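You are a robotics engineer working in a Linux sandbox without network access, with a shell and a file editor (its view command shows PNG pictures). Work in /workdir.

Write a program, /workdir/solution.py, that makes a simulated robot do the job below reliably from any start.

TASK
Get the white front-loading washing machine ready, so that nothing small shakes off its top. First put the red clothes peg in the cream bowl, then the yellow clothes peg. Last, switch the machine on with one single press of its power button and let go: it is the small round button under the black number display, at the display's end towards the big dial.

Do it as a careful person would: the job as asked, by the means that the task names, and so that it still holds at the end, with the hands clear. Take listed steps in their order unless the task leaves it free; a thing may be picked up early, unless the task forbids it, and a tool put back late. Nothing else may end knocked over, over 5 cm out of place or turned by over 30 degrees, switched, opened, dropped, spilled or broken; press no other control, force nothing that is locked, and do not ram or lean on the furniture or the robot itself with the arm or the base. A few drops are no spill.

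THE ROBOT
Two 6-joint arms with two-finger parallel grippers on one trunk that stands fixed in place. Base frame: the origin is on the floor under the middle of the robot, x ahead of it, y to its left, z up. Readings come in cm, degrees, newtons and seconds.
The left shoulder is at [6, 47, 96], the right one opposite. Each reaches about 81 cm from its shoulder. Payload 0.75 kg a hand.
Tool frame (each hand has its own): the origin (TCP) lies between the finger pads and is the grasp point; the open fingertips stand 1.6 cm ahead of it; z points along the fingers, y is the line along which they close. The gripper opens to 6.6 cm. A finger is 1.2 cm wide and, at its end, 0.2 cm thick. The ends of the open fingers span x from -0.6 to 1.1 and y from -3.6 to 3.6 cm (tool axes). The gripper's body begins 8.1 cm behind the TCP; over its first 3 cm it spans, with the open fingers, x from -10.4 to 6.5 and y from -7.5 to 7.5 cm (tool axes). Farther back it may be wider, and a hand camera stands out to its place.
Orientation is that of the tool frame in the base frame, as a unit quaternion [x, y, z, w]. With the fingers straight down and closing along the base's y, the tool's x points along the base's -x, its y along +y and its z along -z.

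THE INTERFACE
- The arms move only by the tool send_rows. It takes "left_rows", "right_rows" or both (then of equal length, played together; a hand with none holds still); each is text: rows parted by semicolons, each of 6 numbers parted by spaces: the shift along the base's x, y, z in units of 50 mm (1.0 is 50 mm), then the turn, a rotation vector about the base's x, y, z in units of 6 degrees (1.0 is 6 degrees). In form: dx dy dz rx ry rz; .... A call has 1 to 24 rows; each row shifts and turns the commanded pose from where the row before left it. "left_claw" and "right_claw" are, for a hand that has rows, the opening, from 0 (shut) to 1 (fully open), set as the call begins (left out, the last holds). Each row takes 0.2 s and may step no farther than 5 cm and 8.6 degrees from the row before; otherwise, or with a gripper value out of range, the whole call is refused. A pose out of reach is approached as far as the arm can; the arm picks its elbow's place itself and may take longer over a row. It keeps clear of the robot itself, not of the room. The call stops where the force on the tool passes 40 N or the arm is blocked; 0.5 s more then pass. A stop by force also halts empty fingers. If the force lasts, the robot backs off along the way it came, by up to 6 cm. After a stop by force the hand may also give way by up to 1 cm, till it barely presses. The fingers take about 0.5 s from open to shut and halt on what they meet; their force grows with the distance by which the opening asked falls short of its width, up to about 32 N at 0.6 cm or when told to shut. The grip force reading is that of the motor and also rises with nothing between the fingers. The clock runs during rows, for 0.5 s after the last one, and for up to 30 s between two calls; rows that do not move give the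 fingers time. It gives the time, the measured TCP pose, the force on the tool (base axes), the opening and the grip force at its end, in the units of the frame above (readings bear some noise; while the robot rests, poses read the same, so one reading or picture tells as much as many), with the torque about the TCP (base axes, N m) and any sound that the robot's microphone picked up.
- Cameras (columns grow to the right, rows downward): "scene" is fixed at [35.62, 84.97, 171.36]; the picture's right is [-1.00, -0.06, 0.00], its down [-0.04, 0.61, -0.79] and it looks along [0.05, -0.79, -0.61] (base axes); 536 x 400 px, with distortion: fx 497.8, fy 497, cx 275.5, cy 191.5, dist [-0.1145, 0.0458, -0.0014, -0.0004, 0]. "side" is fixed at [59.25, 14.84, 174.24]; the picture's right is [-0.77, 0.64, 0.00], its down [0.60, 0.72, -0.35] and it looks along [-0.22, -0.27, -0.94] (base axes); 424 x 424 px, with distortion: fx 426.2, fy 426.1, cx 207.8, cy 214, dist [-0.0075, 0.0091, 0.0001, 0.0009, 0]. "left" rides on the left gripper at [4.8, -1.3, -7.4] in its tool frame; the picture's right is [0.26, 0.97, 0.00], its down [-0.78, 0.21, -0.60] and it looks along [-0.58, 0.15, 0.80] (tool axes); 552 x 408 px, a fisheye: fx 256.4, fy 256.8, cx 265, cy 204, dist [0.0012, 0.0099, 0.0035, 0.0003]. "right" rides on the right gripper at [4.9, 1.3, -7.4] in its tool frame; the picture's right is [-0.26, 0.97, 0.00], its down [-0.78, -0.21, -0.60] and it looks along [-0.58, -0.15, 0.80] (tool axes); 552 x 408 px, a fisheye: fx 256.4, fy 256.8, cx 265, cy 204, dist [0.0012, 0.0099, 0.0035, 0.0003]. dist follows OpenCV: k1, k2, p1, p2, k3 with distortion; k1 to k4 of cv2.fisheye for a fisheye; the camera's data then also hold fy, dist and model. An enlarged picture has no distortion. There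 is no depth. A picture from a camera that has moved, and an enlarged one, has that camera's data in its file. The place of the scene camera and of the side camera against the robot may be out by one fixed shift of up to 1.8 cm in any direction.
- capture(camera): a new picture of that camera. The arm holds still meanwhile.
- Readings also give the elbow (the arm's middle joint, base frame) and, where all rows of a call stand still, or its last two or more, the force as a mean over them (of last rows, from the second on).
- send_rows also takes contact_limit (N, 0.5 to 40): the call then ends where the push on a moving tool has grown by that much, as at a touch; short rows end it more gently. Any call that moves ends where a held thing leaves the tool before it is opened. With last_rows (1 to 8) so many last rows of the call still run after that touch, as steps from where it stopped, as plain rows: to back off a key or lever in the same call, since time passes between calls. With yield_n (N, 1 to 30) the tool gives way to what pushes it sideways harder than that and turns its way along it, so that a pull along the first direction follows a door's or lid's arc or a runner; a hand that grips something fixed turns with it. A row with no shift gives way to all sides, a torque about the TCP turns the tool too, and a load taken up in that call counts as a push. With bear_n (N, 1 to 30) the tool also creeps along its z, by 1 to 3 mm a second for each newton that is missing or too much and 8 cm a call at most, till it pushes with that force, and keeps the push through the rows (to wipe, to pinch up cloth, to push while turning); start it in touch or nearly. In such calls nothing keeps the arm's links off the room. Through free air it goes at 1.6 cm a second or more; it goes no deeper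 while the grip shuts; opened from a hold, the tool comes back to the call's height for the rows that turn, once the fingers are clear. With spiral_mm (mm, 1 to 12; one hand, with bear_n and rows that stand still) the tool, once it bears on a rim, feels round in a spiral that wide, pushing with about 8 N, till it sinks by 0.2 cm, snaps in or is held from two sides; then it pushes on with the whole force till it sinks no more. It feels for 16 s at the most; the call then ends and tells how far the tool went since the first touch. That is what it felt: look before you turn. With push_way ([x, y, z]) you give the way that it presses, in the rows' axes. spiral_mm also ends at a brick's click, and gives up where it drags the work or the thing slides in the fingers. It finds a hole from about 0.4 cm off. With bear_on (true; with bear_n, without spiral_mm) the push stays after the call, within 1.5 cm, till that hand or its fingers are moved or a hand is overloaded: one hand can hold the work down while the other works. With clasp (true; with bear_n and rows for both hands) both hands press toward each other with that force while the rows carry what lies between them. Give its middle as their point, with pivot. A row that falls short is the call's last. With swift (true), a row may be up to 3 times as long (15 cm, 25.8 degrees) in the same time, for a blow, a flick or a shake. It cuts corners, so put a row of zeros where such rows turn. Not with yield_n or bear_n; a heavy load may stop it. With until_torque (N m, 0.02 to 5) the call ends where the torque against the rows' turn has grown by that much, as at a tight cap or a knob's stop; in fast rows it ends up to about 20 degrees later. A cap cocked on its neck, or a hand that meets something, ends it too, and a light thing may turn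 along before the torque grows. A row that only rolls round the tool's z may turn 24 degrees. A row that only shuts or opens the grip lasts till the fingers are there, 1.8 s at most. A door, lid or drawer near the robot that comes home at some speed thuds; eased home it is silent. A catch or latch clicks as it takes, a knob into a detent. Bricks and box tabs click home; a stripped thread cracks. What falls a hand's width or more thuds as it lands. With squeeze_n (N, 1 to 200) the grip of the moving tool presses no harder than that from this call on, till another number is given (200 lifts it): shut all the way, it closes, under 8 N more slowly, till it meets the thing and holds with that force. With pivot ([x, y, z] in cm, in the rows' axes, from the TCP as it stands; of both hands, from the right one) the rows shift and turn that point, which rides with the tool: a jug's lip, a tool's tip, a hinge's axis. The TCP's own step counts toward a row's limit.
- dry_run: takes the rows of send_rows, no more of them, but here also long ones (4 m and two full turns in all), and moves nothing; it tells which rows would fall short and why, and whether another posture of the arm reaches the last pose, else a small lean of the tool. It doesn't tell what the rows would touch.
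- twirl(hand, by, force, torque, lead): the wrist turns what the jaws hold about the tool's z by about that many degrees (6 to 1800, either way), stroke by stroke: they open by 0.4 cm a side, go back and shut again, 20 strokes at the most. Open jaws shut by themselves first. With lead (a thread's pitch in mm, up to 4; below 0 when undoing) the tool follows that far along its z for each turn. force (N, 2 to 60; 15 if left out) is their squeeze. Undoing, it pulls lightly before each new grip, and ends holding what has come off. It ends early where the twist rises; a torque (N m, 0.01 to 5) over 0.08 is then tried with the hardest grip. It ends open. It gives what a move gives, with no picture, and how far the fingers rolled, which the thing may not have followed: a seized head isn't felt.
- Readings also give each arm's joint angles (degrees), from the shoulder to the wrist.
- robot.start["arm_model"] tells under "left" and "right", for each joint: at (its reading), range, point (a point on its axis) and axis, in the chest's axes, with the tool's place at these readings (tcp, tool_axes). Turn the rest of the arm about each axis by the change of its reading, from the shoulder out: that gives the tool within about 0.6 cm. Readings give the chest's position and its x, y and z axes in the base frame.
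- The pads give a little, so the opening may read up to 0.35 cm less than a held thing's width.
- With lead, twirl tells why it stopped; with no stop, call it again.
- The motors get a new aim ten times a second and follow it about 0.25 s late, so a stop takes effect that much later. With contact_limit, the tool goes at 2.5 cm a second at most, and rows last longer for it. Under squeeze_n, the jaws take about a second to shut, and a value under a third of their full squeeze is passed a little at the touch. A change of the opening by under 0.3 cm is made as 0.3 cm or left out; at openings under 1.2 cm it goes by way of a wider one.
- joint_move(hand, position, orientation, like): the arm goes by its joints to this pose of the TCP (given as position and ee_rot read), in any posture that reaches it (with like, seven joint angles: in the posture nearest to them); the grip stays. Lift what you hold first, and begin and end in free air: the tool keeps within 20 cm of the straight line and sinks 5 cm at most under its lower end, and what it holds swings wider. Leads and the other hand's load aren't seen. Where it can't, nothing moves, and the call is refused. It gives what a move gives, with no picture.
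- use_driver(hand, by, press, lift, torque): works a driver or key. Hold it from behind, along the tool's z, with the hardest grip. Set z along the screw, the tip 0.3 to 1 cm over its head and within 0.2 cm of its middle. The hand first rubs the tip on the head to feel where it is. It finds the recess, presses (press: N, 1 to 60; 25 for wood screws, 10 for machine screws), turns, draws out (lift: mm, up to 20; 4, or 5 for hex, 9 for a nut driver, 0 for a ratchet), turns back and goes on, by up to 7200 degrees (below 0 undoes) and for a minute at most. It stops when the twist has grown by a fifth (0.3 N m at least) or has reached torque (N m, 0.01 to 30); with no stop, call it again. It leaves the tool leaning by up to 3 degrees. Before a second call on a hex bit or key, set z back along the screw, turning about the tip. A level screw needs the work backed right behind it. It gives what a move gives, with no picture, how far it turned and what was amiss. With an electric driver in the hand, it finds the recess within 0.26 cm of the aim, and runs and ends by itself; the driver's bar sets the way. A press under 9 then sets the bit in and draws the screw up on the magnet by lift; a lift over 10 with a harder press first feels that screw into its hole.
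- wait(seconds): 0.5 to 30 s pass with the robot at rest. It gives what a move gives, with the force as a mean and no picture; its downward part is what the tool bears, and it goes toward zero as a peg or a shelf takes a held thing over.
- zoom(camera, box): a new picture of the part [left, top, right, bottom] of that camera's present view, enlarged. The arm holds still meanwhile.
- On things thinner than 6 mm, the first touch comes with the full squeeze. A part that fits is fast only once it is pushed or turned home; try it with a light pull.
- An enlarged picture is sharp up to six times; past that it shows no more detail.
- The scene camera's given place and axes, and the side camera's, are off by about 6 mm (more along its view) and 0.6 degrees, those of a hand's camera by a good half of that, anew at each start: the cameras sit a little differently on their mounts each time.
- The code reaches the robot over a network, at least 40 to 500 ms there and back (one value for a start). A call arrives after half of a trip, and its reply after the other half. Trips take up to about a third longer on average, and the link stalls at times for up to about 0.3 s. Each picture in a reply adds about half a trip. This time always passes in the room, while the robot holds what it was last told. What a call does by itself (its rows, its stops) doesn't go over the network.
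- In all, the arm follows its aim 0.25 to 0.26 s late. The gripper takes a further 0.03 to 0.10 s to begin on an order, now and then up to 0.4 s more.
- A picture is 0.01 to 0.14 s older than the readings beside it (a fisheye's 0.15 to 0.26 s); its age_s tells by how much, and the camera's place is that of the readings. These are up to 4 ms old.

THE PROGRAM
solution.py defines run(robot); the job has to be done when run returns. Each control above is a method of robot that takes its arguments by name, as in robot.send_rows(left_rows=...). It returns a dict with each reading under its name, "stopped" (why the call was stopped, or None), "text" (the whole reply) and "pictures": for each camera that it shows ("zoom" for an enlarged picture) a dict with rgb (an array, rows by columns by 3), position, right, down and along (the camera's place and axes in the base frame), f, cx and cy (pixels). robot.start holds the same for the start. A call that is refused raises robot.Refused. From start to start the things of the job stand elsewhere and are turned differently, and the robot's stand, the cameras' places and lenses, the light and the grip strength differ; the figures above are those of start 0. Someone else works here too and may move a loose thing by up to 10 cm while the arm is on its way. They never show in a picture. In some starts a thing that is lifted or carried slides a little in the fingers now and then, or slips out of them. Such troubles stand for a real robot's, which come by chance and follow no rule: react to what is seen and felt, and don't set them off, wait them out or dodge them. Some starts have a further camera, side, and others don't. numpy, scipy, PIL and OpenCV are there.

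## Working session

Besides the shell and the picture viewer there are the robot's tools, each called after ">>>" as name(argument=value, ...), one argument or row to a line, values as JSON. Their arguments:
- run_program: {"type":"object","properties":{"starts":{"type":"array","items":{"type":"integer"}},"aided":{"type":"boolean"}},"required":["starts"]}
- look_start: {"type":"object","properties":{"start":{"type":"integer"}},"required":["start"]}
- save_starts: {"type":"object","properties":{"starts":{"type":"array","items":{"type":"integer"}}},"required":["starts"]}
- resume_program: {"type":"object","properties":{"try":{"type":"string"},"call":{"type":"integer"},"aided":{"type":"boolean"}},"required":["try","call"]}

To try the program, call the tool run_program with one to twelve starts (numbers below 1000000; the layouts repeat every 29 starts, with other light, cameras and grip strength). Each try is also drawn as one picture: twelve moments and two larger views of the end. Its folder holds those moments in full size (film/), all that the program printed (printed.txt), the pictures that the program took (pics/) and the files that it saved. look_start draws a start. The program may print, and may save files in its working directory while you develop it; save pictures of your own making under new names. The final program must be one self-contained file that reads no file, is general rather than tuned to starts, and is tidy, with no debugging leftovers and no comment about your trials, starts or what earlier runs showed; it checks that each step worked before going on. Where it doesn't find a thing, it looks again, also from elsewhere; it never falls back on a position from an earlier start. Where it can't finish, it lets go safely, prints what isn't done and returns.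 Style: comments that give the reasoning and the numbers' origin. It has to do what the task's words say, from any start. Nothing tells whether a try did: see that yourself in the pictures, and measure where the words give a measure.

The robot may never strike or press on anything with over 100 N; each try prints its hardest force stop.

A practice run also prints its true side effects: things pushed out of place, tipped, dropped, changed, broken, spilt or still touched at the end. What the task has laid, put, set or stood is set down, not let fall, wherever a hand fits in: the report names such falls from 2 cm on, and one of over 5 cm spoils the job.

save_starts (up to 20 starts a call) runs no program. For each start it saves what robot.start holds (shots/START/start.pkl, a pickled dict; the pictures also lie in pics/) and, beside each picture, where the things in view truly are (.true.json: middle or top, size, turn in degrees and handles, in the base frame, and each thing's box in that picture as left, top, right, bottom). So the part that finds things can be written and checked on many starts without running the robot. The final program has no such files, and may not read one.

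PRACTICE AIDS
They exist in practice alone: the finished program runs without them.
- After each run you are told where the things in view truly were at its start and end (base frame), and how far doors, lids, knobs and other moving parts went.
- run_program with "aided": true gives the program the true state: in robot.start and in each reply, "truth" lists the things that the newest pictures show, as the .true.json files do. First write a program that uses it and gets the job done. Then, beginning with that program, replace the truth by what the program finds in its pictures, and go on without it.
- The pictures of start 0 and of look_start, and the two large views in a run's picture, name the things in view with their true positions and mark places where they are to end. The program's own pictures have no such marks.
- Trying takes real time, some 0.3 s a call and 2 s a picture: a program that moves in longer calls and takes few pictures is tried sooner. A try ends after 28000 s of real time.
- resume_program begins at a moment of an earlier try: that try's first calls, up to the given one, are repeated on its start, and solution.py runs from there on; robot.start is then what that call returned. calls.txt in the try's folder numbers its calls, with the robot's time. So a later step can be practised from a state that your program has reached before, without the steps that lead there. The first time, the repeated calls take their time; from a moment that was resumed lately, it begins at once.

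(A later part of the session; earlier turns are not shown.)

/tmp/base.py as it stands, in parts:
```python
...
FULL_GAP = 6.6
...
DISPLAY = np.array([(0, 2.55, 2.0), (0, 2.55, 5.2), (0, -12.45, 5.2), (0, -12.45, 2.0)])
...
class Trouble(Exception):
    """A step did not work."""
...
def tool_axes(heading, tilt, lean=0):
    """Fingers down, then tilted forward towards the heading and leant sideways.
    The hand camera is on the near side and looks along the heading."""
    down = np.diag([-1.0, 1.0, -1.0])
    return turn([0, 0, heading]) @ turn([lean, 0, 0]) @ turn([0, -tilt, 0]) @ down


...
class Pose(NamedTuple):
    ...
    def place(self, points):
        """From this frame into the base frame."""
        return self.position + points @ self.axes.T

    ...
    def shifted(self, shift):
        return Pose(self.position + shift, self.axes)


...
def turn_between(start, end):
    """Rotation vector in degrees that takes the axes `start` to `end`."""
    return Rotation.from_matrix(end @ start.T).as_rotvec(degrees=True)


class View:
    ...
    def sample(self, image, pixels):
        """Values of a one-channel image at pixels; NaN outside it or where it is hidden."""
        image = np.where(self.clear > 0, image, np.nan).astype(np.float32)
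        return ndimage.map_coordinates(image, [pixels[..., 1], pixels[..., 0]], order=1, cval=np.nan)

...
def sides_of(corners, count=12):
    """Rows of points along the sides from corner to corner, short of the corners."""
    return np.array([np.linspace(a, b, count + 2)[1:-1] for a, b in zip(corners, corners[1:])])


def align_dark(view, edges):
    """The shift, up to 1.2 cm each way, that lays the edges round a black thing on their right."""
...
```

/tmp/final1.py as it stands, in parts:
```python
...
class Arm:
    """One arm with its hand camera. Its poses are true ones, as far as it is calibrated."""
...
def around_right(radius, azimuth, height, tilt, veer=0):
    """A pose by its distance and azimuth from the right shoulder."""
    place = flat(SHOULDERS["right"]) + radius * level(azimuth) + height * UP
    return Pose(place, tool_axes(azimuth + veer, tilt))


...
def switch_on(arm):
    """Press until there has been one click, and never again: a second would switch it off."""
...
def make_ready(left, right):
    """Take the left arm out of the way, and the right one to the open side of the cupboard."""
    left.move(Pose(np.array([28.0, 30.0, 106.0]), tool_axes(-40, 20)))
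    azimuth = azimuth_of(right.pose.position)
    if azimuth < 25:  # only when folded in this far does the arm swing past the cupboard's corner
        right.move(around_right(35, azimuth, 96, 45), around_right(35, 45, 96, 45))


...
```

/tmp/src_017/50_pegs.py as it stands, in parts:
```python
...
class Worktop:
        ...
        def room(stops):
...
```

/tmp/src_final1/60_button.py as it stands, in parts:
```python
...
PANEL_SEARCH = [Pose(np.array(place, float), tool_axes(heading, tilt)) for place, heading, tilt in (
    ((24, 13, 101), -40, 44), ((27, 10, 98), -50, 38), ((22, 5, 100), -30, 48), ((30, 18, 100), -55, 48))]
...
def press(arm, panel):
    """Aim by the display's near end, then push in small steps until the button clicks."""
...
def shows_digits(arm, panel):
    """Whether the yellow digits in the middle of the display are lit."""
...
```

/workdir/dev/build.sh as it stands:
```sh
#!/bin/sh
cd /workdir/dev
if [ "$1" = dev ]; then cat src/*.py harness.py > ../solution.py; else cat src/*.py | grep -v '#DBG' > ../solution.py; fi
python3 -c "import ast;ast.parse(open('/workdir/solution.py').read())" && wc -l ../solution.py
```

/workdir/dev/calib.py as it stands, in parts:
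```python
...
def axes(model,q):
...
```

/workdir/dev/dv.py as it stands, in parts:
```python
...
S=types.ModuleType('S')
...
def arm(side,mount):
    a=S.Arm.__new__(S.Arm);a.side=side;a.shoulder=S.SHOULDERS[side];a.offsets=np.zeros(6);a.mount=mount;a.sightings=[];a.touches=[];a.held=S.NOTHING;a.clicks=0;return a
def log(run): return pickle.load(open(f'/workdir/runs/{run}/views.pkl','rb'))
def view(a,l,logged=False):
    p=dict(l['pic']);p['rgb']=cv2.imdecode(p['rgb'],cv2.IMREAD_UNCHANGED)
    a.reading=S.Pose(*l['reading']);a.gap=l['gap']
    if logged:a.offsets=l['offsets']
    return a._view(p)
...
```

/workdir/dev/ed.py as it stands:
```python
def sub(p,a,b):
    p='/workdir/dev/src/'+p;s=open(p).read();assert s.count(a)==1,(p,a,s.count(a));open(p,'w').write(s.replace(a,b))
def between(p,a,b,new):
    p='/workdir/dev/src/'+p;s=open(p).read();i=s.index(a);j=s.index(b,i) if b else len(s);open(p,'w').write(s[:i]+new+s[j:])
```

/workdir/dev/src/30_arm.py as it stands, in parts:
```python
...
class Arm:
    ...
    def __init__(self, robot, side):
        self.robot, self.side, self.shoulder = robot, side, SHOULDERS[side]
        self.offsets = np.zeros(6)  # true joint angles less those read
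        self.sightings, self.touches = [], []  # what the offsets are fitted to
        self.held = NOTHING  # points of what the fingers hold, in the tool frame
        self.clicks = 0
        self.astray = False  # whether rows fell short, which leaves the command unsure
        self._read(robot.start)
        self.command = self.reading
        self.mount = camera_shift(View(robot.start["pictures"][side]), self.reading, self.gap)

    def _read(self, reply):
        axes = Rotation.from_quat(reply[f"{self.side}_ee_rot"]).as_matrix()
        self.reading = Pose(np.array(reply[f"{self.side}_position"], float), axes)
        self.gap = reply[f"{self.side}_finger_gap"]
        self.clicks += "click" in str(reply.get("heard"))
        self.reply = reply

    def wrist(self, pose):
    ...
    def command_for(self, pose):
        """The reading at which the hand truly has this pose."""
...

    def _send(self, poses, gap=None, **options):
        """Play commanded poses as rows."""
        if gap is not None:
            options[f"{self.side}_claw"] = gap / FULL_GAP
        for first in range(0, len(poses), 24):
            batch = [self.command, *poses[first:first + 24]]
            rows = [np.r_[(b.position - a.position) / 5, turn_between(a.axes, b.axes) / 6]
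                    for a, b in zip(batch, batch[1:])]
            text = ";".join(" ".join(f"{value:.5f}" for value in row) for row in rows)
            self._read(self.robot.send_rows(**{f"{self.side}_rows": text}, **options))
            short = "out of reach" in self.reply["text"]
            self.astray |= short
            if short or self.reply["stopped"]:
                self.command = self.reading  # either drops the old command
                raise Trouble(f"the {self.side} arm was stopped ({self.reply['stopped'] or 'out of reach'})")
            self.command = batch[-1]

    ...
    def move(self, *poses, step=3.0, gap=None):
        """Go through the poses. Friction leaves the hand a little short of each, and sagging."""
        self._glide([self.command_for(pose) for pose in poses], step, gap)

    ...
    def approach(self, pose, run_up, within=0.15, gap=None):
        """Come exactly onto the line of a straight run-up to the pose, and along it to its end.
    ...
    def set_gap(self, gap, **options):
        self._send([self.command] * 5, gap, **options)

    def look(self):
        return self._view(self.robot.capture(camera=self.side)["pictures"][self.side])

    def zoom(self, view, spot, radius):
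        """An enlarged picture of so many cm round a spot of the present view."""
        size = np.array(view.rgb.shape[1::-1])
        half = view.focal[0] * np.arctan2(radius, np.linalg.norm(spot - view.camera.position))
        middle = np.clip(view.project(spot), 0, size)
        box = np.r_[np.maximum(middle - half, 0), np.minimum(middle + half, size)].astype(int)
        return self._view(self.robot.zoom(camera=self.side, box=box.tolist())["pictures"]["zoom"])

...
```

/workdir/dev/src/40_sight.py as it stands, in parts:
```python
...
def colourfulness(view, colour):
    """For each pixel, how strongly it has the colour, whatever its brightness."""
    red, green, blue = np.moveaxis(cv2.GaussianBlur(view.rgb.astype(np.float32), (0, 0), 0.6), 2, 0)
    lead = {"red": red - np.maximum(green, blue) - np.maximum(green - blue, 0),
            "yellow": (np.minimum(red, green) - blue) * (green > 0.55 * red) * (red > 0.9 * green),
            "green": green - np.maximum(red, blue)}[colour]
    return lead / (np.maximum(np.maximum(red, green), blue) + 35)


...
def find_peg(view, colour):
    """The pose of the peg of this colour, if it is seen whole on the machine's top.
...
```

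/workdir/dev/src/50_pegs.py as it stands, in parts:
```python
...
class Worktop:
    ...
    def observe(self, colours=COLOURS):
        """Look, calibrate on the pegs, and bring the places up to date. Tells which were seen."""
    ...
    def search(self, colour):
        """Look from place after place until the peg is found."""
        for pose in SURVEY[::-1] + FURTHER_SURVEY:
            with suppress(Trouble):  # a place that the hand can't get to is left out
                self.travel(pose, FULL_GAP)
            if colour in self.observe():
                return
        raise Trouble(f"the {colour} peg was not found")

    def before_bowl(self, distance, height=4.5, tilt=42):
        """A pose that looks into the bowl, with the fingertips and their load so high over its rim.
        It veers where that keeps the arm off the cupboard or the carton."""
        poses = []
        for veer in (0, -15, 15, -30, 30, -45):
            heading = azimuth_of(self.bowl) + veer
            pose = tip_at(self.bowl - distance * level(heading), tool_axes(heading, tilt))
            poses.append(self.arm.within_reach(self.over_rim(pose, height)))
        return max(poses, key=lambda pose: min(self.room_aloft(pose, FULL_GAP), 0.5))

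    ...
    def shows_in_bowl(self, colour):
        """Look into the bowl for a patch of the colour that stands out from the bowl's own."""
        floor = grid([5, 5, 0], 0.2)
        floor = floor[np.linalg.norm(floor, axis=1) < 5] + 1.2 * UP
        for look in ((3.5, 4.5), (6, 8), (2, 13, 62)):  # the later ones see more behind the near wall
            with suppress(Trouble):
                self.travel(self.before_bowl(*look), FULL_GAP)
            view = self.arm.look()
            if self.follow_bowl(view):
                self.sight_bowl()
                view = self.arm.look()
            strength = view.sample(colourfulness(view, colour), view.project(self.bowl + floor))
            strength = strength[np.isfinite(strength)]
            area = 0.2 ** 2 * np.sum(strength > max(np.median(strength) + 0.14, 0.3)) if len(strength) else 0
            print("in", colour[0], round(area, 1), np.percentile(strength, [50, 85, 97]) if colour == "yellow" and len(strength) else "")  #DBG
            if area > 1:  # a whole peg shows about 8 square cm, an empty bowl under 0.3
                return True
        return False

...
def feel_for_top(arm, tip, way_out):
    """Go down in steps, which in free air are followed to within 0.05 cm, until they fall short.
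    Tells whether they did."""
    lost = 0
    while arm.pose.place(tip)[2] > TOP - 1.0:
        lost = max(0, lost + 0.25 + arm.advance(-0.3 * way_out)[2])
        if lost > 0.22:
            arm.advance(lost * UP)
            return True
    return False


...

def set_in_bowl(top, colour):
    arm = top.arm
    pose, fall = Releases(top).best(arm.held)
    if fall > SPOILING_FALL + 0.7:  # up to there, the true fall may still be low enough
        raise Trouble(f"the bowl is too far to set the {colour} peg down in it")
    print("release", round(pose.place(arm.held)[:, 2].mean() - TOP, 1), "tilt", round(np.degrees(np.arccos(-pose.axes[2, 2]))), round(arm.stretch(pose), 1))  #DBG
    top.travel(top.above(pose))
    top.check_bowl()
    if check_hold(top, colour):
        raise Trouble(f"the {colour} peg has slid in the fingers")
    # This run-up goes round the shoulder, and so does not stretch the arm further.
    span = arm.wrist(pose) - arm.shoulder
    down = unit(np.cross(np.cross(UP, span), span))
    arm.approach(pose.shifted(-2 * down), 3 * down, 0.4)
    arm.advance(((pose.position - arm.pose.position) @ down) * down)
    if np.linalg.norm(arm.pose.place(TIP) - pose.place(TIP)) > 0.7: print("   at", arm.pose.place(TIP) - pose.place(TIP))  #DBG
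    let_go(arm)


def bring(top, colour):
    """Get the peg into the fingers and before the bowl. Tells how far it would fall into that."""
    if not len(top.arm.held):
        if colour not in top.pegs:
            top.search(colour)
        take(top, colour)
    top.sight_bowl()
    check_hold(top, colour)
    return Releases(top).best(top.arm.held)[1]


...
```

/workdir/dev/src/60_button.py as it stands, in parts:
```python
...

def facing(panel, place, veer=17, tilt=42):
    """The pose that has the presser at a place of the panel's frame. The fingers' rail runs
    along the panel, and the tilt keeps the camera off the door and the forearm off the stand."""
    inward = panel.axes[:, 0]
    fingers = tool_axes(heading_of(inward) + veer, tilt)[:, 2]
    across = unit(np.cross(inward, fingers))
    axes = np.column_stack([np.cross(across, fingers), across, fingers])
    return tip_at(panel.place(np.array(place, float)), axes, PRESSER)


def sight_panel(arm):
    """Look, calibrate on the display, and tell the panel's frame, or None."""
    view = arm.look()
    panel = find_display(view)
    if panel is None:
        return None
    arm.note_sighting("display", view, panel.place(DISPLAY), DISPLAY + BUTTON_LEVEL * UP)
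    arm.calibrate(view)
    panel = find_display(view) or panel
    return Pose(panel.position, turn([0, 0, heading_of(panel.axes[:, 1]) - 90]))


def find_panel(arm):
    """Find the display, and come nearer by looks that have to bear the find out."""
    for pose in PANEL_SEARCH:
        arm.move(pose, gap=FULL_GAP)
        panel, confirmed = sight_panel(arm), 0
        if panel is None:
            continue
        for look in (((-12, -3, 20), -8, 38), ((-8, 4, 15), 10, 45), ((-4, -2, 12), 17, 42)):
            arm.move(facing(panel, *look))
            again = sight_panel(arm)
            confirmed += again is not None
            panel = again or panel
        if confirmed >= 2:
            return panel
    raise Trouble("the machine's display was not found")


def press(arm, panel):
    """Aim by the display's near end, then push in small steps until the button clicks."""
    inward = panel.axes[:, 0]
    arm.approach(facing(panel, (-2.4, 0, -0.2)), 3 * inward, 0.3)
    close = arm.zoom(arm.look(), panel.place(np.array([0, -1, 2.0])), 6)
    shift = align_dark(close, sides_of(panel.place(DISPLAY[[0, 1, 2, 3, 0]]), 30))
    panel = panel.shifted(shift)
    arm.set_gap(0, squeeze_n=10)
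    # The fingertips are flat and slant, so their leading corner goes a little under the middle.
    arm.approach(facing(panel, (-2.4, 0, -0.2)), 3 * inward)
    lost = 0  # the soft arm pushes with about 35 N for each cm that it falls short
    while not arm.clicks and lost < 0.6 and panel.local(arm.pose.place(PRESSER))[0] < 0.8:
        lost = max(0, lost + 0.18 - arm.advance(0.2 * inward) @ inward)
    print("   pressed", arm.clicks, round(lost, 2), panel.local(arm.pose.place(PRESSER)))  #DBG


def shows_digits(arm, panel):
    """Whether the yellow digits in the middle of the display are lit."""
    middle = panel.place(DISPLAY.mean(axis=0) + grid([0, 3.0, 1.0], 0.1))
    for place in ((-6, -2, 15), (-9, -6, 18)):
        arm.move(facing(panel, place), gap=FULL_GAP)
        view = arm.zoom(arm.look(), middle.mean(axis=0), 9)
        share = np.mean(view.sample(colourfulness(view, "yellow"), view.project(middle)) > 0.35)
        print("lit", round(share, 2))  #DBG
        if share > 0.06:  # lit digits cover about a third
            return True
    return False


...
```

```bash
cd /workdir/dev; python3 - <<'E'
from ed import *
sub('40_sight.py','(green > 0.55 * red)','(green > 0.45 * red)')
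sub('50_pegs.py','def before_bowl(self, distance, height=4.5, tilt=42):','def before_bowl(self, distance, height=4.5):')
sub('50_pegs.py','tool_axes(heading, tilt))\n            poses.append','tool_axes(heading, 42))\n            poses.append')
sub('50_pegs.py','''        for look in ((3.5, 4.5), (6, 8), (2, 13, 62)):  # the later ones see more behind the near wall
''','''        for look in ((3.5, 4.5), (6, 8)):  # from the second, the near wall hides less of the floor
''')
sub('50_pegs.py','max(np.median(strength) + 0.14, 0.3))','max(np.median(strength) + 0.1, 0.33))')
sub('50_pegs.py','if area > 1:  # a whole peg shows about 8 square cm, an empty bowl under 0.3','if area > 1:  # a whole peg shows about 8 square cm, glare in the bowl under 0.5')
sub('50_pegs.py','''        """Look from place after place until the peg is found."""''','''        """Look from place after place for the peg. Tells whether it was found."""''')
sub('50_pegs.py','''            if colour in self.observe():
                return
        raise Trouble(f"the {colour} peg was not found")
''','''            if colour in self.observe():
                return True
        return False
''')
sub('50_pegs.py','''        if colour not in top.pegs:
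            top.search(colour)
''','''        if colour not in top.pegs and not top.search(colour):
            raise Trouble(f"the {colour} peg was not found")
''')
sub('50_pegs.py','''    set_in_bowl(top, colour)
    if not top.shows_in_bowl(colour):
        raise Trouble(f"the {colour} peg does not show in the bowl")
''','''    thuds = arm.thuds
    set_in_bowl(top, colour)
    if not top.shows_in_bowl(colour):
        # Deep shade or the near wall can hide it there. So make sure that it has gone nowhere else.
        if top.search(colour) or arm.thuds > thuds:
            raise Trouble(f"the {colour} peg has missed the bowl")
        print(f"The {colour} peg does not show in the bowl, but was let go in it and lies nowhere else.")
''')
sub('30_arm.py','        self.clicks = 0\n','        self.clicks = self.thuds = 0  # how many were heard\n')
sub('30_arm.py','''        self.clicks += "click" in str(reply.get("heard"))
''','''        self.clicks += "click" in str(reply.get("heard"))
        self.thuds += "thud" in str(reply.get("heard"))
''')
sub('30_arm.py','''    def _send(self, poses, gap=None, **options):
''','''    def _rows(self, poses):
        """The argument that leads from the present command through these commanded poses."""
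        rows = [np.r_[(b.position - a.position) / 5, turn_between(a.axes, b.axes) / 6]
                for a, b in zip([self.command, *poses], poses)]
        return {f"{self.side}_rows": ";".join(" ".join(f"{value:.5f}" for value in row) for row in rows)}

    def can_reach(self, pose):
        return "fall short" not in self.robot.dry_run(**self._rows([self.command_for(pose)]))["text"]

    def _send(self, poses, gap=None, **options):
''')
between('30_arm.py','            batch = [self.command, *poses[first','            short = ','''            batch = poses[first:first + 24]
            self._read(self.robot.send_rows(**self._rows(batch), **options))
''')
sub('60_button.py','''

def facing(panel''','''# The hand's veer and tilt for the press. Where the machine stands so close that the arm would
# meet the robot's stand, each later pair has about 1.5 cm more room.
ATTITUDES = [(17, 42), (10, 37), (3, 33)]


def facing(panel''')
sub('60_button.py','''def sight_panel(arm):''','''def go_near(arm, pose):
    """For a look, it will do to get as near to the pose as the arm can."""
    with suppress(Trouble):
        arm.move(pose, gap=FULL_GAP)


def sight_panel(arm):''')
sub('60_button.py','''        arm.move(pose, gap=FULL_GAP)
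        panel, confirmed''','''        go_near(arm, pose)
        panel, confirmed''')
sub('60_button.py','            arm.move(facing(panel, *look))','            go_near(arm, facing(panel, *look))')
between('60_button.py','def press(arm','    lost = 0','''def press(arm, panel, attitude):
    """Aim by the display's near end, then push in small steps until the button clicks."""
    inward = panel.axes[:, 0]
    # The fingertips are flat and slant, so their leading corner goes a little under the middle.
    before = (-2.4, 0, -0.2)
    arm.approach(facing(panel, before, *attitude), 3 * inward, 0.3)
    close = arm.zoom(arm.look(), panel.place(np.array([0, -1, 2.0])), 6)
    shift = align_dark(close, sides_of(panel.place(DISPLAY[[0, 1, 2, 3, 0]]), 30))
    panel = panel.shifted(shift)
    arm.set_gap(0, squeeze_n=10)
    arm.approach(facing(panel, before, *attitude), 3 * inward)
''')
sub('60_button.py','        arm.move(facing(panel, place), gap=FULL_GAP)','        go_near(arm, facing(panel, place))')
between('60_button.py','        try:\n            press(arm','        if lit:','''        # The run-up begins 5.4 cm before the panel, and its corrections need 1.5 cm more.
        roomy = (pair for pair in ATTITUDES if arm.can_reach(facing(panel, (-7, 0, -0.5), *pair)))
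        attitude = next(roomy, ATTITUDES[-1])
        print("attitude", attitude, arm.offsets)  #DBG
        try:
            press(arm, panel, attitude)
        except Trouble as trouble:
            print(f"The press ended early, since {trouble}.")
        with suppress(Trouble):
            arm.move(facing(panel, (-4.5, 0, 0), *attitude), step=1.5)
        lit = shows_digits(arm, panel)
        go_near(arm, PANEL_SEARCH[0])
''')
E
cat src/60_button.py; cat > gate.py <<'E'
from dv import *
import random,os
random.seed(1)
new=S.colourfulness
def old(view,colour):
    r,g,b=np.moveaxis(cv2.GaussianBlur(view.rgb.astype(np.float32),(0,0),0.6),2,0)
    return new(view,colour)*(g>0.55*r)
n=0;both=0
for d in sorted(glob.glob('/workdir/runs/02[0-9]*/views.pkl')):
    run=d.split('/')[-2];L=[l for l in log(run) if l['side']=='right' and l['gap']>3]
    for l in random.sample(L,min(len(L),10)):
        v=view(arm('right',l['mount']),l,True);n+=1
        S.colourfulness=new;a=S.find_peg(v,'yellow');S.colourfulness=old;b=S.find_peg(v,'yellow')
        both+=a is not None and b is not None
        if (a is None)!=(b is None) or a is not None and np.linalg.norm(a.position-b.position)>0.25: print(run,l['n'],a and a.position,b and b.position)
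print(n,both)
E
time python3 gate.py
```

```text
# ---------------------------------------------------------------- the power button

PRESSER = np.array([-0.1, 0.0, 1.6])  # the corner of the shut fingertips that leads
# Looks at the machine's front from over the gap between it and the robot's stand.
PANEL_SEARCH = [Pose(np.array(place, float), tool_axes(heading, tilt)) for place, heading, tilt in (
    ((24, 13, 101), -40, 44), ((27, 10, 98), -50, 38), ((22, 5, 100), -30, 48), ((30, 18, 100), -55, 48))]
# The hand's veer and tilt for the press. Where the machine stands so close that the arm would
# meet the robot's stand, each later pair has about 1.5 cm more room.
ATTITUDES = [(17, 42), (10, 37), (3, 33)]


def facing(panel, place, veer=17, tilt=42):
    """The pose that has the presser at a place of the panel's frame. The fingers' rail runs
    along the panel, and the tilt keeps the camera off the door and the forearm off the stand."""
    inward = panel.axes[:, 0]
    fingers = tool_axes(heading_of(inward) + veer, tilt)[:, 2]
    across = unit(np.cross(inward, fingers))
    axes = np.column_stack([np.cross(across, fingers), across, fingers])
    return tip_at(panel.place(np.array(place, float)), axes, PRESSER)


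def go_near(arm, pose):
    """For a look, it will do to get as near to the pose as the arm can."""
    with suppress(Trouble):
        arm.move(pose, gap=FULL_GAP)


def sight_panel(arm):
    """Look, calibrate on the display, and tell the panel's frame, or None."""
    view = arm.look()
    panel = find_display(view)
    if panel is None:
        return None
    arm.note_sighting("display", view, panel.place(DISPLAY), DISPLAY + BUTTON_LEVEL * UP)
    arm.calibrate(view)
    panel = find_display(view) or panel
    return Pose(panel.position, turn([0, 0, heading_of(panel.axes[:, 1]) - 90]))


def find_panel(arm):
    """Find the display, and come nearer by looks that have to bear the find out."""
    for pose in PANEL_SEARCH:
        go_near(arm, pose)
        panel, confirmed = sight_panel(arm), 0
        if panel is None:
            continue
        for look in (((-12, -3, 20), -8, 38), ((-8, 4, 15), 10, 45), ((-4, -2, 12), 17, 42)):
            go_near(arm, facing(panel, *look))
            again = sight_panel(arm)
            confirmed += again is not None
            panel = again or panel
        if confirmed >= 2:
            return panel
    raise Trouble("the machine's display was not found")


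def press(arm, panel, attitude):
    """Aim by the display's near end, then push in small steps until the button clicks."""
    inward = panel.axes[:, 0]
    # The fingertips are flat and slant, so their leading corner goes a little under the middle.
    before = (-2.4, 0, -0.2)
    arm.approach(facing(panel, before, *attitude), 3 * inward, 0.3)
    close = arm.zoom(arm.look(), panel.place(np.array([0, -1, 2.0])), 6)
    shift = align_dark(close, sides_of(panel.place(DISPLAY[[0, 1, 2, 3, 0]]), 30))
    panel = panel.shifted(shift)
    arm.set_gap(0, squeeze_n=10)
    arm.approach(facing(panel, before, *attitude), 3 * inward)
    lost = 0  # the soft arm pushes with about 35 N for each cm that it falls short
    while not arm.clicks and lost < 0.6 and panel.local(arm.pose.place(PRESSER))[0] < 0.8:
        lost = max(0, lost + 0.18 - arm.advance(0.2 * inward) @ inward)
    print("   pressed", arm.clicks, round(lost, 2), panel.local(arm.pose.place(PRESSER)))  #DBG


def shows_digits(arm, panel):
    """Whether the yellow digits in the middle of the display are lit."""
    middle = panel.place(DISPLAY.mean(axis=0) + grid([0, 3.0, 1.0], 0.1))
    for place in ((-6, -2, 15), (-9, -6, 18)):
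        go_near(arm, facing(panel, place))
        view = arm.zoom(arm.look(), middle.mean(axis=0), 9)
        share = np.mean(view.sample(colourfulness(view, "yellow"), view.project(middle)) > 0.35)
        print("lit", round(share, 2))  #DBG
        if share > 0.06:  # lit digits cover about a third
            return True
    return False


def switch_on(arm):
    """Press until there has been one click, and never again: a second would switch it off."""
    for _ in range(3):
        panel = find_panel(arm)
        # The run-up begins 5.4 cm before the panel, and its corrections need 1.5 cm more.
        roomy = (pair for pair in ATTITUDES if arm.can_reach(facing(panel, (-7, 0, -0.5), *pair)))
        attitude = next(roomy, ATTITUDES[-1])
        print("attitude", attitude, arm.offsets)  #DBG
        try:
            press(arm, panel, attitude)
        except Trouble as trouble:
            print(f"The press ended early, since {trouble}.")
        with suppress(Trouble):
            arm.move(facing(panel, (-4.5, 0, 0), *attitude), step=1.5)
        lit = shows_digits(arm, panel)
        go_near(arm, PANEL_SEARCH[0])
        if lit:
            return
        if arm.clicks:
            raise Trouble("the power button clicked, but the display stays dark")
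    raise Trouble("the power button did not click")


027_start7 112 [ 67.54 -24.39  87.93] [ 68.78 -24.54  86.87]
660 389
real	1m10.576s
user	1m6.359s
sys	0m4.989s
```

```bash
cd /workdir; dev/build.sh dev; cat >> solution.py <<'E'

# HOOK: only the button
def _run0(robot):
    left,right=Arm(robot,'left'),Arm(robot,'right')
    make_ready(left,right)
    right.move(around_right(36, 25, 97, 40))
    switch_on(left)
E
cp solution.py /tmp/btn.py
```

```text
1516 ../solution.py
```

>>> run_program(
  starts=[120,62,91,5804,5833],
  aided=true,
)

```text
start 120: the program ran to its end; ended at 63 s after 35 calls; force stops 0; side effects: none; picture: runs/040_start120/film.png
truly, at the start (base frame, cm): clothes peg middle [50.8, -22.6, 85.5], turned 38.0 degrees; crumb bowl middle [62.9, -10.5, 88.2], turned 139.0 degrees; clothes peg middle [56.0, -2.5, 85.5], turned 50.0 degrees; washing machine power button middle [35.6, -4.5, 76.0], slid to -0.0 (shut 0.0, open 0.2); clothes peg jaw middle [50.5, -21.9, 85.5], turned to -0.0 degrees (shut 0.0, open 14.0); washing machine start button middle [28.2, -11.9, 76.0], slid to -0.0 (shut 0.0, open 0.2); right laundry drawer middle [47.3, -43.1, 129.6], slid to 0.0 (shut 0.0, open 21.8); washing machine program dial middle [46.0, 7.0, 77.6], turned to 0.0 degrees (shut 0.0, open 315.0); clothes peg jaw middle [55.5, -1.9, 85.5], turned to -0.0 degrees (shut 0.0, open 14.0); washing powder box middle [68.9, 12.4, 97.5], turned -135.0 degrees
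truly, at the end (base frame, cm): clothes peg middle [50.8, -22.6, 85.5], turned 38.0 degrees; crumb bowl middle [62.9, -10.5, 88.2], turned 139.0 degrees; clothes peg middle [56.0, -2.5, 85.5], turned 50.0 degrees; washing machine power button middle [35.6, -4.5, 76.0], slid to -0.0 (shut 0.0, open 0.2); clothes peg jaw middle [50.5, -21.9, 85.5], turned to -0.0 degrees (shut 0.0, open 14.0); washing machine start button middle [28.2, -11.9, 76.0], slid to -0.0 (shut 0.0, open 0.2); washing machine program dial middle [46.0, 7.0, 77.6], turned to 0.0 degrees (shut 0.0, open 315.0); right laundry drawer middle [47.3, -43.1, 129.6], slid to 0.0 (shut 0.0, open 21.8); clothes peg jaw middle [55.5, -1.9, 85.5], turned to -0.0 degrees (shut 0.0, open 14.0); washing powder box middle [68.9, 12.4, 97.5], turned -135.0 degrees
truly, parts that move: washing machine power button slides from 0 (shut) to 2 (open) mm: -0 at the start, -0 to 1.9 on the way, -0 at the end; clothes peg jaw turns from 0 (shut) to 14 (open) degrees: -0 at the start, -0 to -0 on the way, -0 at the end; washing machine start button slides from 0 (shut) to 2 (open) mm: -0 at the start, -0 to -0 on the way, -0 at the end; right laundry drawer slides from 0 (shut) to 218 (open) mm: 0 at the start, 0 to 0 on the way, 0 at the end; washing machine program dial turns from 0 (shut) to 315 (open) degrees: 0 at the start, 0 to 0 on the way, 0 at the end; clothes peg jaw turns from 0 (shut) to 14 (open) degrees: -0 at the start, -0 to -0 on the way, -0 at the end; washing machine soap drawer slides from 0 (shut) to 200 (open) mm: 0 at the start, 0 to 0 on the way, 0 at the end; washing machine door turns from 0 (shut) to 130 (open) degrees: 0 at the start, 0 to 0 on the way, 0 at the end
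attitude (3, 33) [ 0.   -0.09 -0.15 -2.08  2.06 -0.18]
  CALL 30 None click
   pressed 1 0.06 [-0.46 -0.15 -0.31]
lit 0.45
calls 35 views 8

start 62: the program ran to its end; ended at 62 s after 34 calls; force stops 0; side effects: none; picture: runs/040_start62/film.png
truly, at the start (base frame, cm): clothes peg middle [50.8, -22.6, 85.5], turned 38.0 degrees; crumb bowl middle [62.9, -10.5, 88.2], turned 139.0 degrees; clothes peg middle [56.0, -2.5, 85.5], turned 50.0 degrees; washing machine power button middle [35.6, -4.5, 76.0], slid to -0.0 (shut 0.0, open 0.2); clothes peg jaw middle [50.5, -21.9, 85.5], turned to -0.0 degrees (shut 0.0, open 14.0); right laundry drawer middle [47.3, -43.1, 129.6], slid to 0.0 (shut 0.0, open 21.8); washing machine start button middle [28.2, -11.9, 76.0], slid to -0.0 (shut 0.0, open 0.2); washing machine program dial middle [46.0, 7.0, 77.6], turned to 0.0 degrees (shut 0.0, open 315.0); clothes peg jaw middle [55.5, -1.9, 85.5], turned to -0.0 degrees (shut 0.0, open 14.0); washing powder box middle [68.9, 12.4, 97.5], turned -135.0 degrees
truly, at the end (base frame, cm): clothes peg middle [50.8, -22.6, 85.5], turned 38.0 degrees; crumb bowl middle [62.9, -10.5, 88.2], turned 139.0 degrees; clothes peg middle [56.0, -2.5, 85.5], turned 50.0 degrees; washing machine power button middle [35.6, -4.5, 76.0], slid to -0.0 (shut 0.0, open 0.2); clothes peg jaw middle [50.5, -21.9, 85.5], turned to -0.0 degrees (shut 0.0, open 14.0); washing machine start button middle [28.2, -11.9, 76.0], slid to -0.0 (shut 0.0, open 0.2); washing machine program dial middle [46.0, 7.0, 77.6], turned to 0.0 degrees (shut 0.0, open 315.0); right laundry drawer middle [47.3, -43.1, 129.6], slid to 0.0 (shut 0.0, open 21.8); clothes peg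 jaw middle [55.5, -1.9, 85.5], turned to -0.0 degrees (shut 0.0, open 14.0); washing powder box middle [68.9, 12.4, 97.5], turned -135.0 degrees
truly, parts that move: washing machine power button slides from 0 (shut) to 2 (open) mm: -0 at the start, -0 to 0.9 on the way, -0 at the end; clothes peg jaw turns from 0 (shut) to 14 (open) degrees: -0 at the start, -0 to -0 on the way, -0 at the end; right laundry drawer slides from 0 (shut) to 218 (open) mm: 0 at the start, 0 to 0 on the way, 0 at the end; washing machine start button slides from 0 (shut) to 2 (open) mm: -0 at the start, -0 to -0 on the way, -0 at the end; washing machine program dial turns from 0 (shut) to 315 (open) degrees: 0 at the start, 0 to 0 on the way, 0 at the end; clothes peg jaw turns from 0 (shut) to 14 (open) degrees: -0 at the start, -0 to -0 on the way, -0 at the end; washing machine soap drawer slides from 0 (shut) to 200 (open) mm: 0 at the start, 0 to 0 on the way, 0 at the end; washing machine door turns from 0 (shut) to 130 (open) degrees: 0 at the start, 0 to 0 on the way, 0 at the end
attitude (3, 33) [-0.   -0.15 -0.14 -2.2   2.2  -0.55]
  CALL 29 None click
   pressed 1 0.05 [-0.6  -0.19 -0.27]
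lit 0.44
calls 34 views 8

start 91: the program ran to its end; ended at 67 s after 35 calls; force stops 0; side effects: none; picture: runs/040_start91/film.png
truly, at the start (base frame, cm): clothes peg middle [50.8, -22.6, 85.5], turned 38.0 degrees; crumb bowl middle [62.9, -10.5, 88.2], turned 139.0 degrees; clothes peg middle [56.0, -2.5, 85.5], turned 50.0 degrees; washing machine power button middle [35.6, -4.5, 76.0], slid to -0.0 (shut 0.0, open 0.2); clothes peg jaw middle [50.5, -21.9, 85.5], turned to -0.0 degrees (shut 0.0, open 14.0); washing machine start button middle [28.2, -11.9, 76.0], slid to -0.0 (shut 0.0, open 0.2); right laundry drawer middle [47.3, -43.1, 129.6], slid to 0.0 (shut 0.0, open 21.8); washing machine program dial middle [46.0, 7.0, 77.6], turned to 0.0 degrees (shut 0.0, open 315.0); clothes peg jaw middle [55.5, -1.9, 85.5], turned to -0.0 degrees (shut 0.0, open 14.0); washing powder box middle [68.9, 12.4, 97.5], turned -135.0 degrees
truly, at the end (base frame, cm): clothes peg middle [50.8, -22.6, 85.5], turned 38.0 degrees; crumb bowl middle [62.9, -10.5, 88.2], turned 139.0 degrees; clothes peg middle [56.0, -2.5, 85.5], turned 50.0 degrees; washing machine power button middle [35.6, -4.5, 76.0], slid to -0.0 (shut 0.0, open 0.2); clothes peg jaw middle [50.5, -21.9, 85.5], turned to -0.0 degrees (shut 0.0, open 14.0); washing machine start button middle [28.2, -11.9, 76.0], slid to -0.0 (shut 0.0, open 0.2); washing machine program dial middle [46.0, 7.0, 77.6], turned to 0.0 degrees (shut 0.0, open 315.0); right laundry drawer middle [47.3, -43.1, 129.6], slid to 0.0 (shut 0.0, open 21.8); clothes peg jaw middle [55.5, -1.9, 85.5], turned to -0.0 degrees (shut 0.0, open 14.0); washing powder box middle [68.9, 12.4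, 97.5], turned -135.0 degrees
truly, parts that move: washing machine power button slides from 0 (shut) to 2 (open) mm: -0 at the start, -0 to 1.9 on the way, -0 at the end; clothes peg jaw turns from 0 (shut) to 14 (open) degrees: -0 at the start, -0 to -0 on the way, -0 at the end; washing machine start button slides from 0 (shut) to 2 (open) mm: -0 at the start, -0 to -0 on the way, -0 at the end; right laundry drawer slides from 0 (shut) to 218 (open) mm: 0 at the start, 0 to 0 on the way, 0 at the end; washing machine program dial turns from 0 (shut) to 315 (open) degrees: 0 at the start, 0 to 0 on the way, 0 at the end; clothes peg jaw turns from 0 (shut) to 14 (open) degrees: -0 at the start, -0 to -0 on the way, -0 at the end; washing machine soap drawer slides from 0 (shut) to 200 (open) mm: 0 at the start, 0 to 0 on the way, 0 at the end; washing machine door turns from 0 (shut) to 130 (open) degrees: 0 at the start, 0 to 0 on the way, 0 at the end
attitude (3, 33) [ 0.   -0.03 -0.21 -2.11  1.8  -0.32]
  CALL 30 None click
   pressed 1 0.11 [-0.63 -0.06 -0.31]
lit 0.42
calls 35 views 8

start 5804: the program ran to its end; ended at 52 s after 35 calls; force stops 0; side effects: none; picture: runs/040_start5804/film.png
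truly, at the start (base frame, cm): clothes peg middle [50.8, -22.6, 85.5], turned 38.0 degrees; crumb bowl middle [62.9, -10.5, 88.2], turned 139.0 degrees; clothes peg middle [56.0, -2.5, 85.5], turned 50.0 degrees; washing machine power button middle [35.6, -4.5, 76.0], slid to -0.0 (shut 0.0, open 0.2); clothes peg jaw middle [50.5, -21.9, 85.5], turned to -0.0 degrees (shut 0.0, open 14.0); washing machine start button middle [28.2, -11.9, 76.0], slid to -0.0 (shut 0.0, open 0.2); right laundry drawer middle [47.3, -43.1, 129.6], slid to 0.0 (shut 0.0, open 21.8); clothes peg jaw middle [55.5, -1.9, 85.5], turned to -0.0 degrees (shut 0.0, open 14.0); washing machine program dial middle [46.0, 7.0, 77.6], turned to 0.0 degrees (shut 0.0, open 315.0); washing powder box middle [68.9, 12.4, 97.5], turned -135.0 degrees
truly, at the end (base frame, cm): clothes peg middle [50.8, -22.6, 85.5], turned 38.0 degrees; crumb bowl middle [62.9, -10.5, 88.2], turned 139.0 degrees; clothes peg middle [56.0, -2.5, 85.5], turned 50.0 degrees; washing machine power button middle [35.6, -4.5, 76.0], slid to -0.0 (shut 0.0, open 0.2); clothes peg jaw middle [50.5, -21.9, 85.5], turned to -0.0 degrees (shut 0.0, open 14.0); washing machine start button middle [28.2, -11.9, 76.0], slid to -0.0 (shut 0.0, open 0.2); washing machine program dial middle [46.0, 7.0, 77.6], turned to 0.0 degrees (shut 0.0, open 315.0); right laundry drawer middle [47.3, -43.1, 129.6], slid to 0.0 (shut 0.0, open 21.8); clothes peg jaw middle [55.5, -1.9, 85.5], turned to -0.0 degrees (shut 0.0, open 14.0); washing powder box middle [68.9, 12.4, 97.5], turned -135.0 degrees
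truly, parts that move: washing machine power button slides from 0 (shut) to 2 (open) mm: -0 at the start, -0 to 1.4 on the way, -0 at the end; clothes peg jaw turns from 0 (shut) to 14 (open) degrees: -0 at the start, -0 to -0 on the way, -0 at the end; washing machine start button slides from 0 (shut) to 2 (open) mm: -0 at the start, -0 to -0 on the way, -0 at the end; right laundry drawer slides from 0 (shut) to 218 (open) mm: 0 at the start, 0 to 0 on the way, 0 at the end; clothes peg jaw turns from 0 (shut) to 14 (open) degrees: -0 at the start, -0 to -0 on the way, -0 at the end; washing machine program dial turns from 0 (shut) to 315 (open) degrees: 0 at the start, 0 to 0 on the way, 0 at the end; washing machine soap drawer slides from 0 (shut) to 200 (open) mm: 0 at the start, 0 to 0 on the way, 0 at the end; washing machine door turns from 0 (shut) to 130 (open) degrees: 0 at the start, 0 to 0 on the way, 0 at the end
attitude (3, 33) [ 0.   -0.21 -0.01 -2.12  2.23 -0.69]
  CALL 30 None click
   pressed 1 0.1 [-0.61 -0.04 -0.3 ]
lit 0.43
calls 35 views 8

start 5833: the program ran to its end; ended at 51 s after 35 calls; force stops 0; side effects: none; picture: runs/040_start5833/film.png
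truly, at the start (base frame, cm): clothes peg middle [50.8, -22.6, 85.5], turned 38.0 degrees; crumb bowl middle [62.9, -10.5, 88.2], turned 139.0 degrees; clothes peg middle [56.0, -2.5, 85.5], turned 50.0 degrees; washing machine power button middle [35.6, -4.5, 76.0], slid to -0.0 (shut 0.0, open 0.2); clothes peg jaw middle [50.5, -21.9, 85.5], turned to -0.0 degrees (shut 0.0, open 14.0); washing machine start button middle [28.2, -11.9, 76.0], slid to -0.0 (shut 0.0, open 0.2); right laundry drawer middle [47.3, -43.1, 129.6], slid to 0.0 (shut 0.0, open 21.8); washing machine program dial middle [46.0, 7.0, 77.6], turned to 0.0 degrees (shut 0.0, open 315.0); clothes peg jaw middle [55.5, -1.9, 85.5], turned to -0.0 degrees (shut 0.0, open 14.0); washing powder box middle [68.9, 12.4, 97.5], turned -135.0 degrees
truly, at the end (base frame, cm): clothes peg middle [50.8, -22.6, 85.5], turned 38.0 degrees; crumb bowl middle [62.9, -10.5, 88.2], turned 139.0 degrees; clothes peg middle [56.0, -2.5, 85.5], turned 50.0 degrees; washing machine power button middle [35.6, -4.5, 76.0], slid to -0.0 (shut 0.0, open 0.2); clothes peg jaw middle [50.5, -21.9, 85.5], turned to -0.0 degrees (shut 0.0, open 14.0); washing machine start button middle [28.2, -11.9, 76.0], slid to -0.0 (shut 0.0, open 0.2); washing machine program dial middle [46.0, 7.0, 77.6], turned to 0.0 degrees (shut 0.0, open 315.0); right laundry drawer middle [47.3, -43.1, 129.6], slid to 0.0 (shut 0.0, open 21.8); clothes peg jaw middle [55.5, -1.9, 85.5], turned to -0.0 degrees (shut 0.0, open 14.0); washing powder box middle [68.9, 12.4, 97.5], turned -135.0 degrees
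truly, parts that move: washing machine power button slides from 0 (shut) to 2 (open) mm: -0 at the start, -0 to 2 on the way, -0 at the end; clothes peg jaw turns from 0 (shut) to 14 (open) degrees: -0 at the start, -0 to -0 on the way, -0 at the end; washing machine start button slides from 0 (shut) to 2 (open) mm: -0 at the start, -0 to -0 on the way, -0 at the end; right laundry drawer slides from 0 (shut) to 218 (open) mm: 0 at the start, 0 to 0 on the way, 0 at the end; washing machine program dial turns from 0 (shut) to 315 (open) degrees: 0 at the start, 0 to 0 on the way, 0 at the end; clothes peg jaw turns from 0 (shut) to 14 (open) degrees: -0 at the start, -0 to -0 on the way, -0 at the end; washing machine soap drawer slides from 0 (shut) to 200 (open) mm: 0 at the start, 0 to 0 on the way, 0 at the end; washing machine door turns from 0 (shut) to 130 (open) degrees: 0 at the start, 0 to 0 on the way, 0 at the end
attitude (3, 33) [ 0.   -0.2  -0.14 -2.5   1.94 -0.65]
  CALL 30 None click
   pressed 1 0.12 [-0.62 -0.21 -0.39]
lit 0.32
calls 35 views 8
```

```bash
cd /workdir; dev/build.sh dev; cat >> solution.py <<'E'

# HOOK: show dry runs
def _cr(self,pose):
    t=self.robot.dry_run(**self._rows([self.command_for(pose)]))["text"];print('   dry:',t[:130]);return "fall short" not in t
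Arm.can_reach=_cr
E
```

```text
1516 ../solution.py
```

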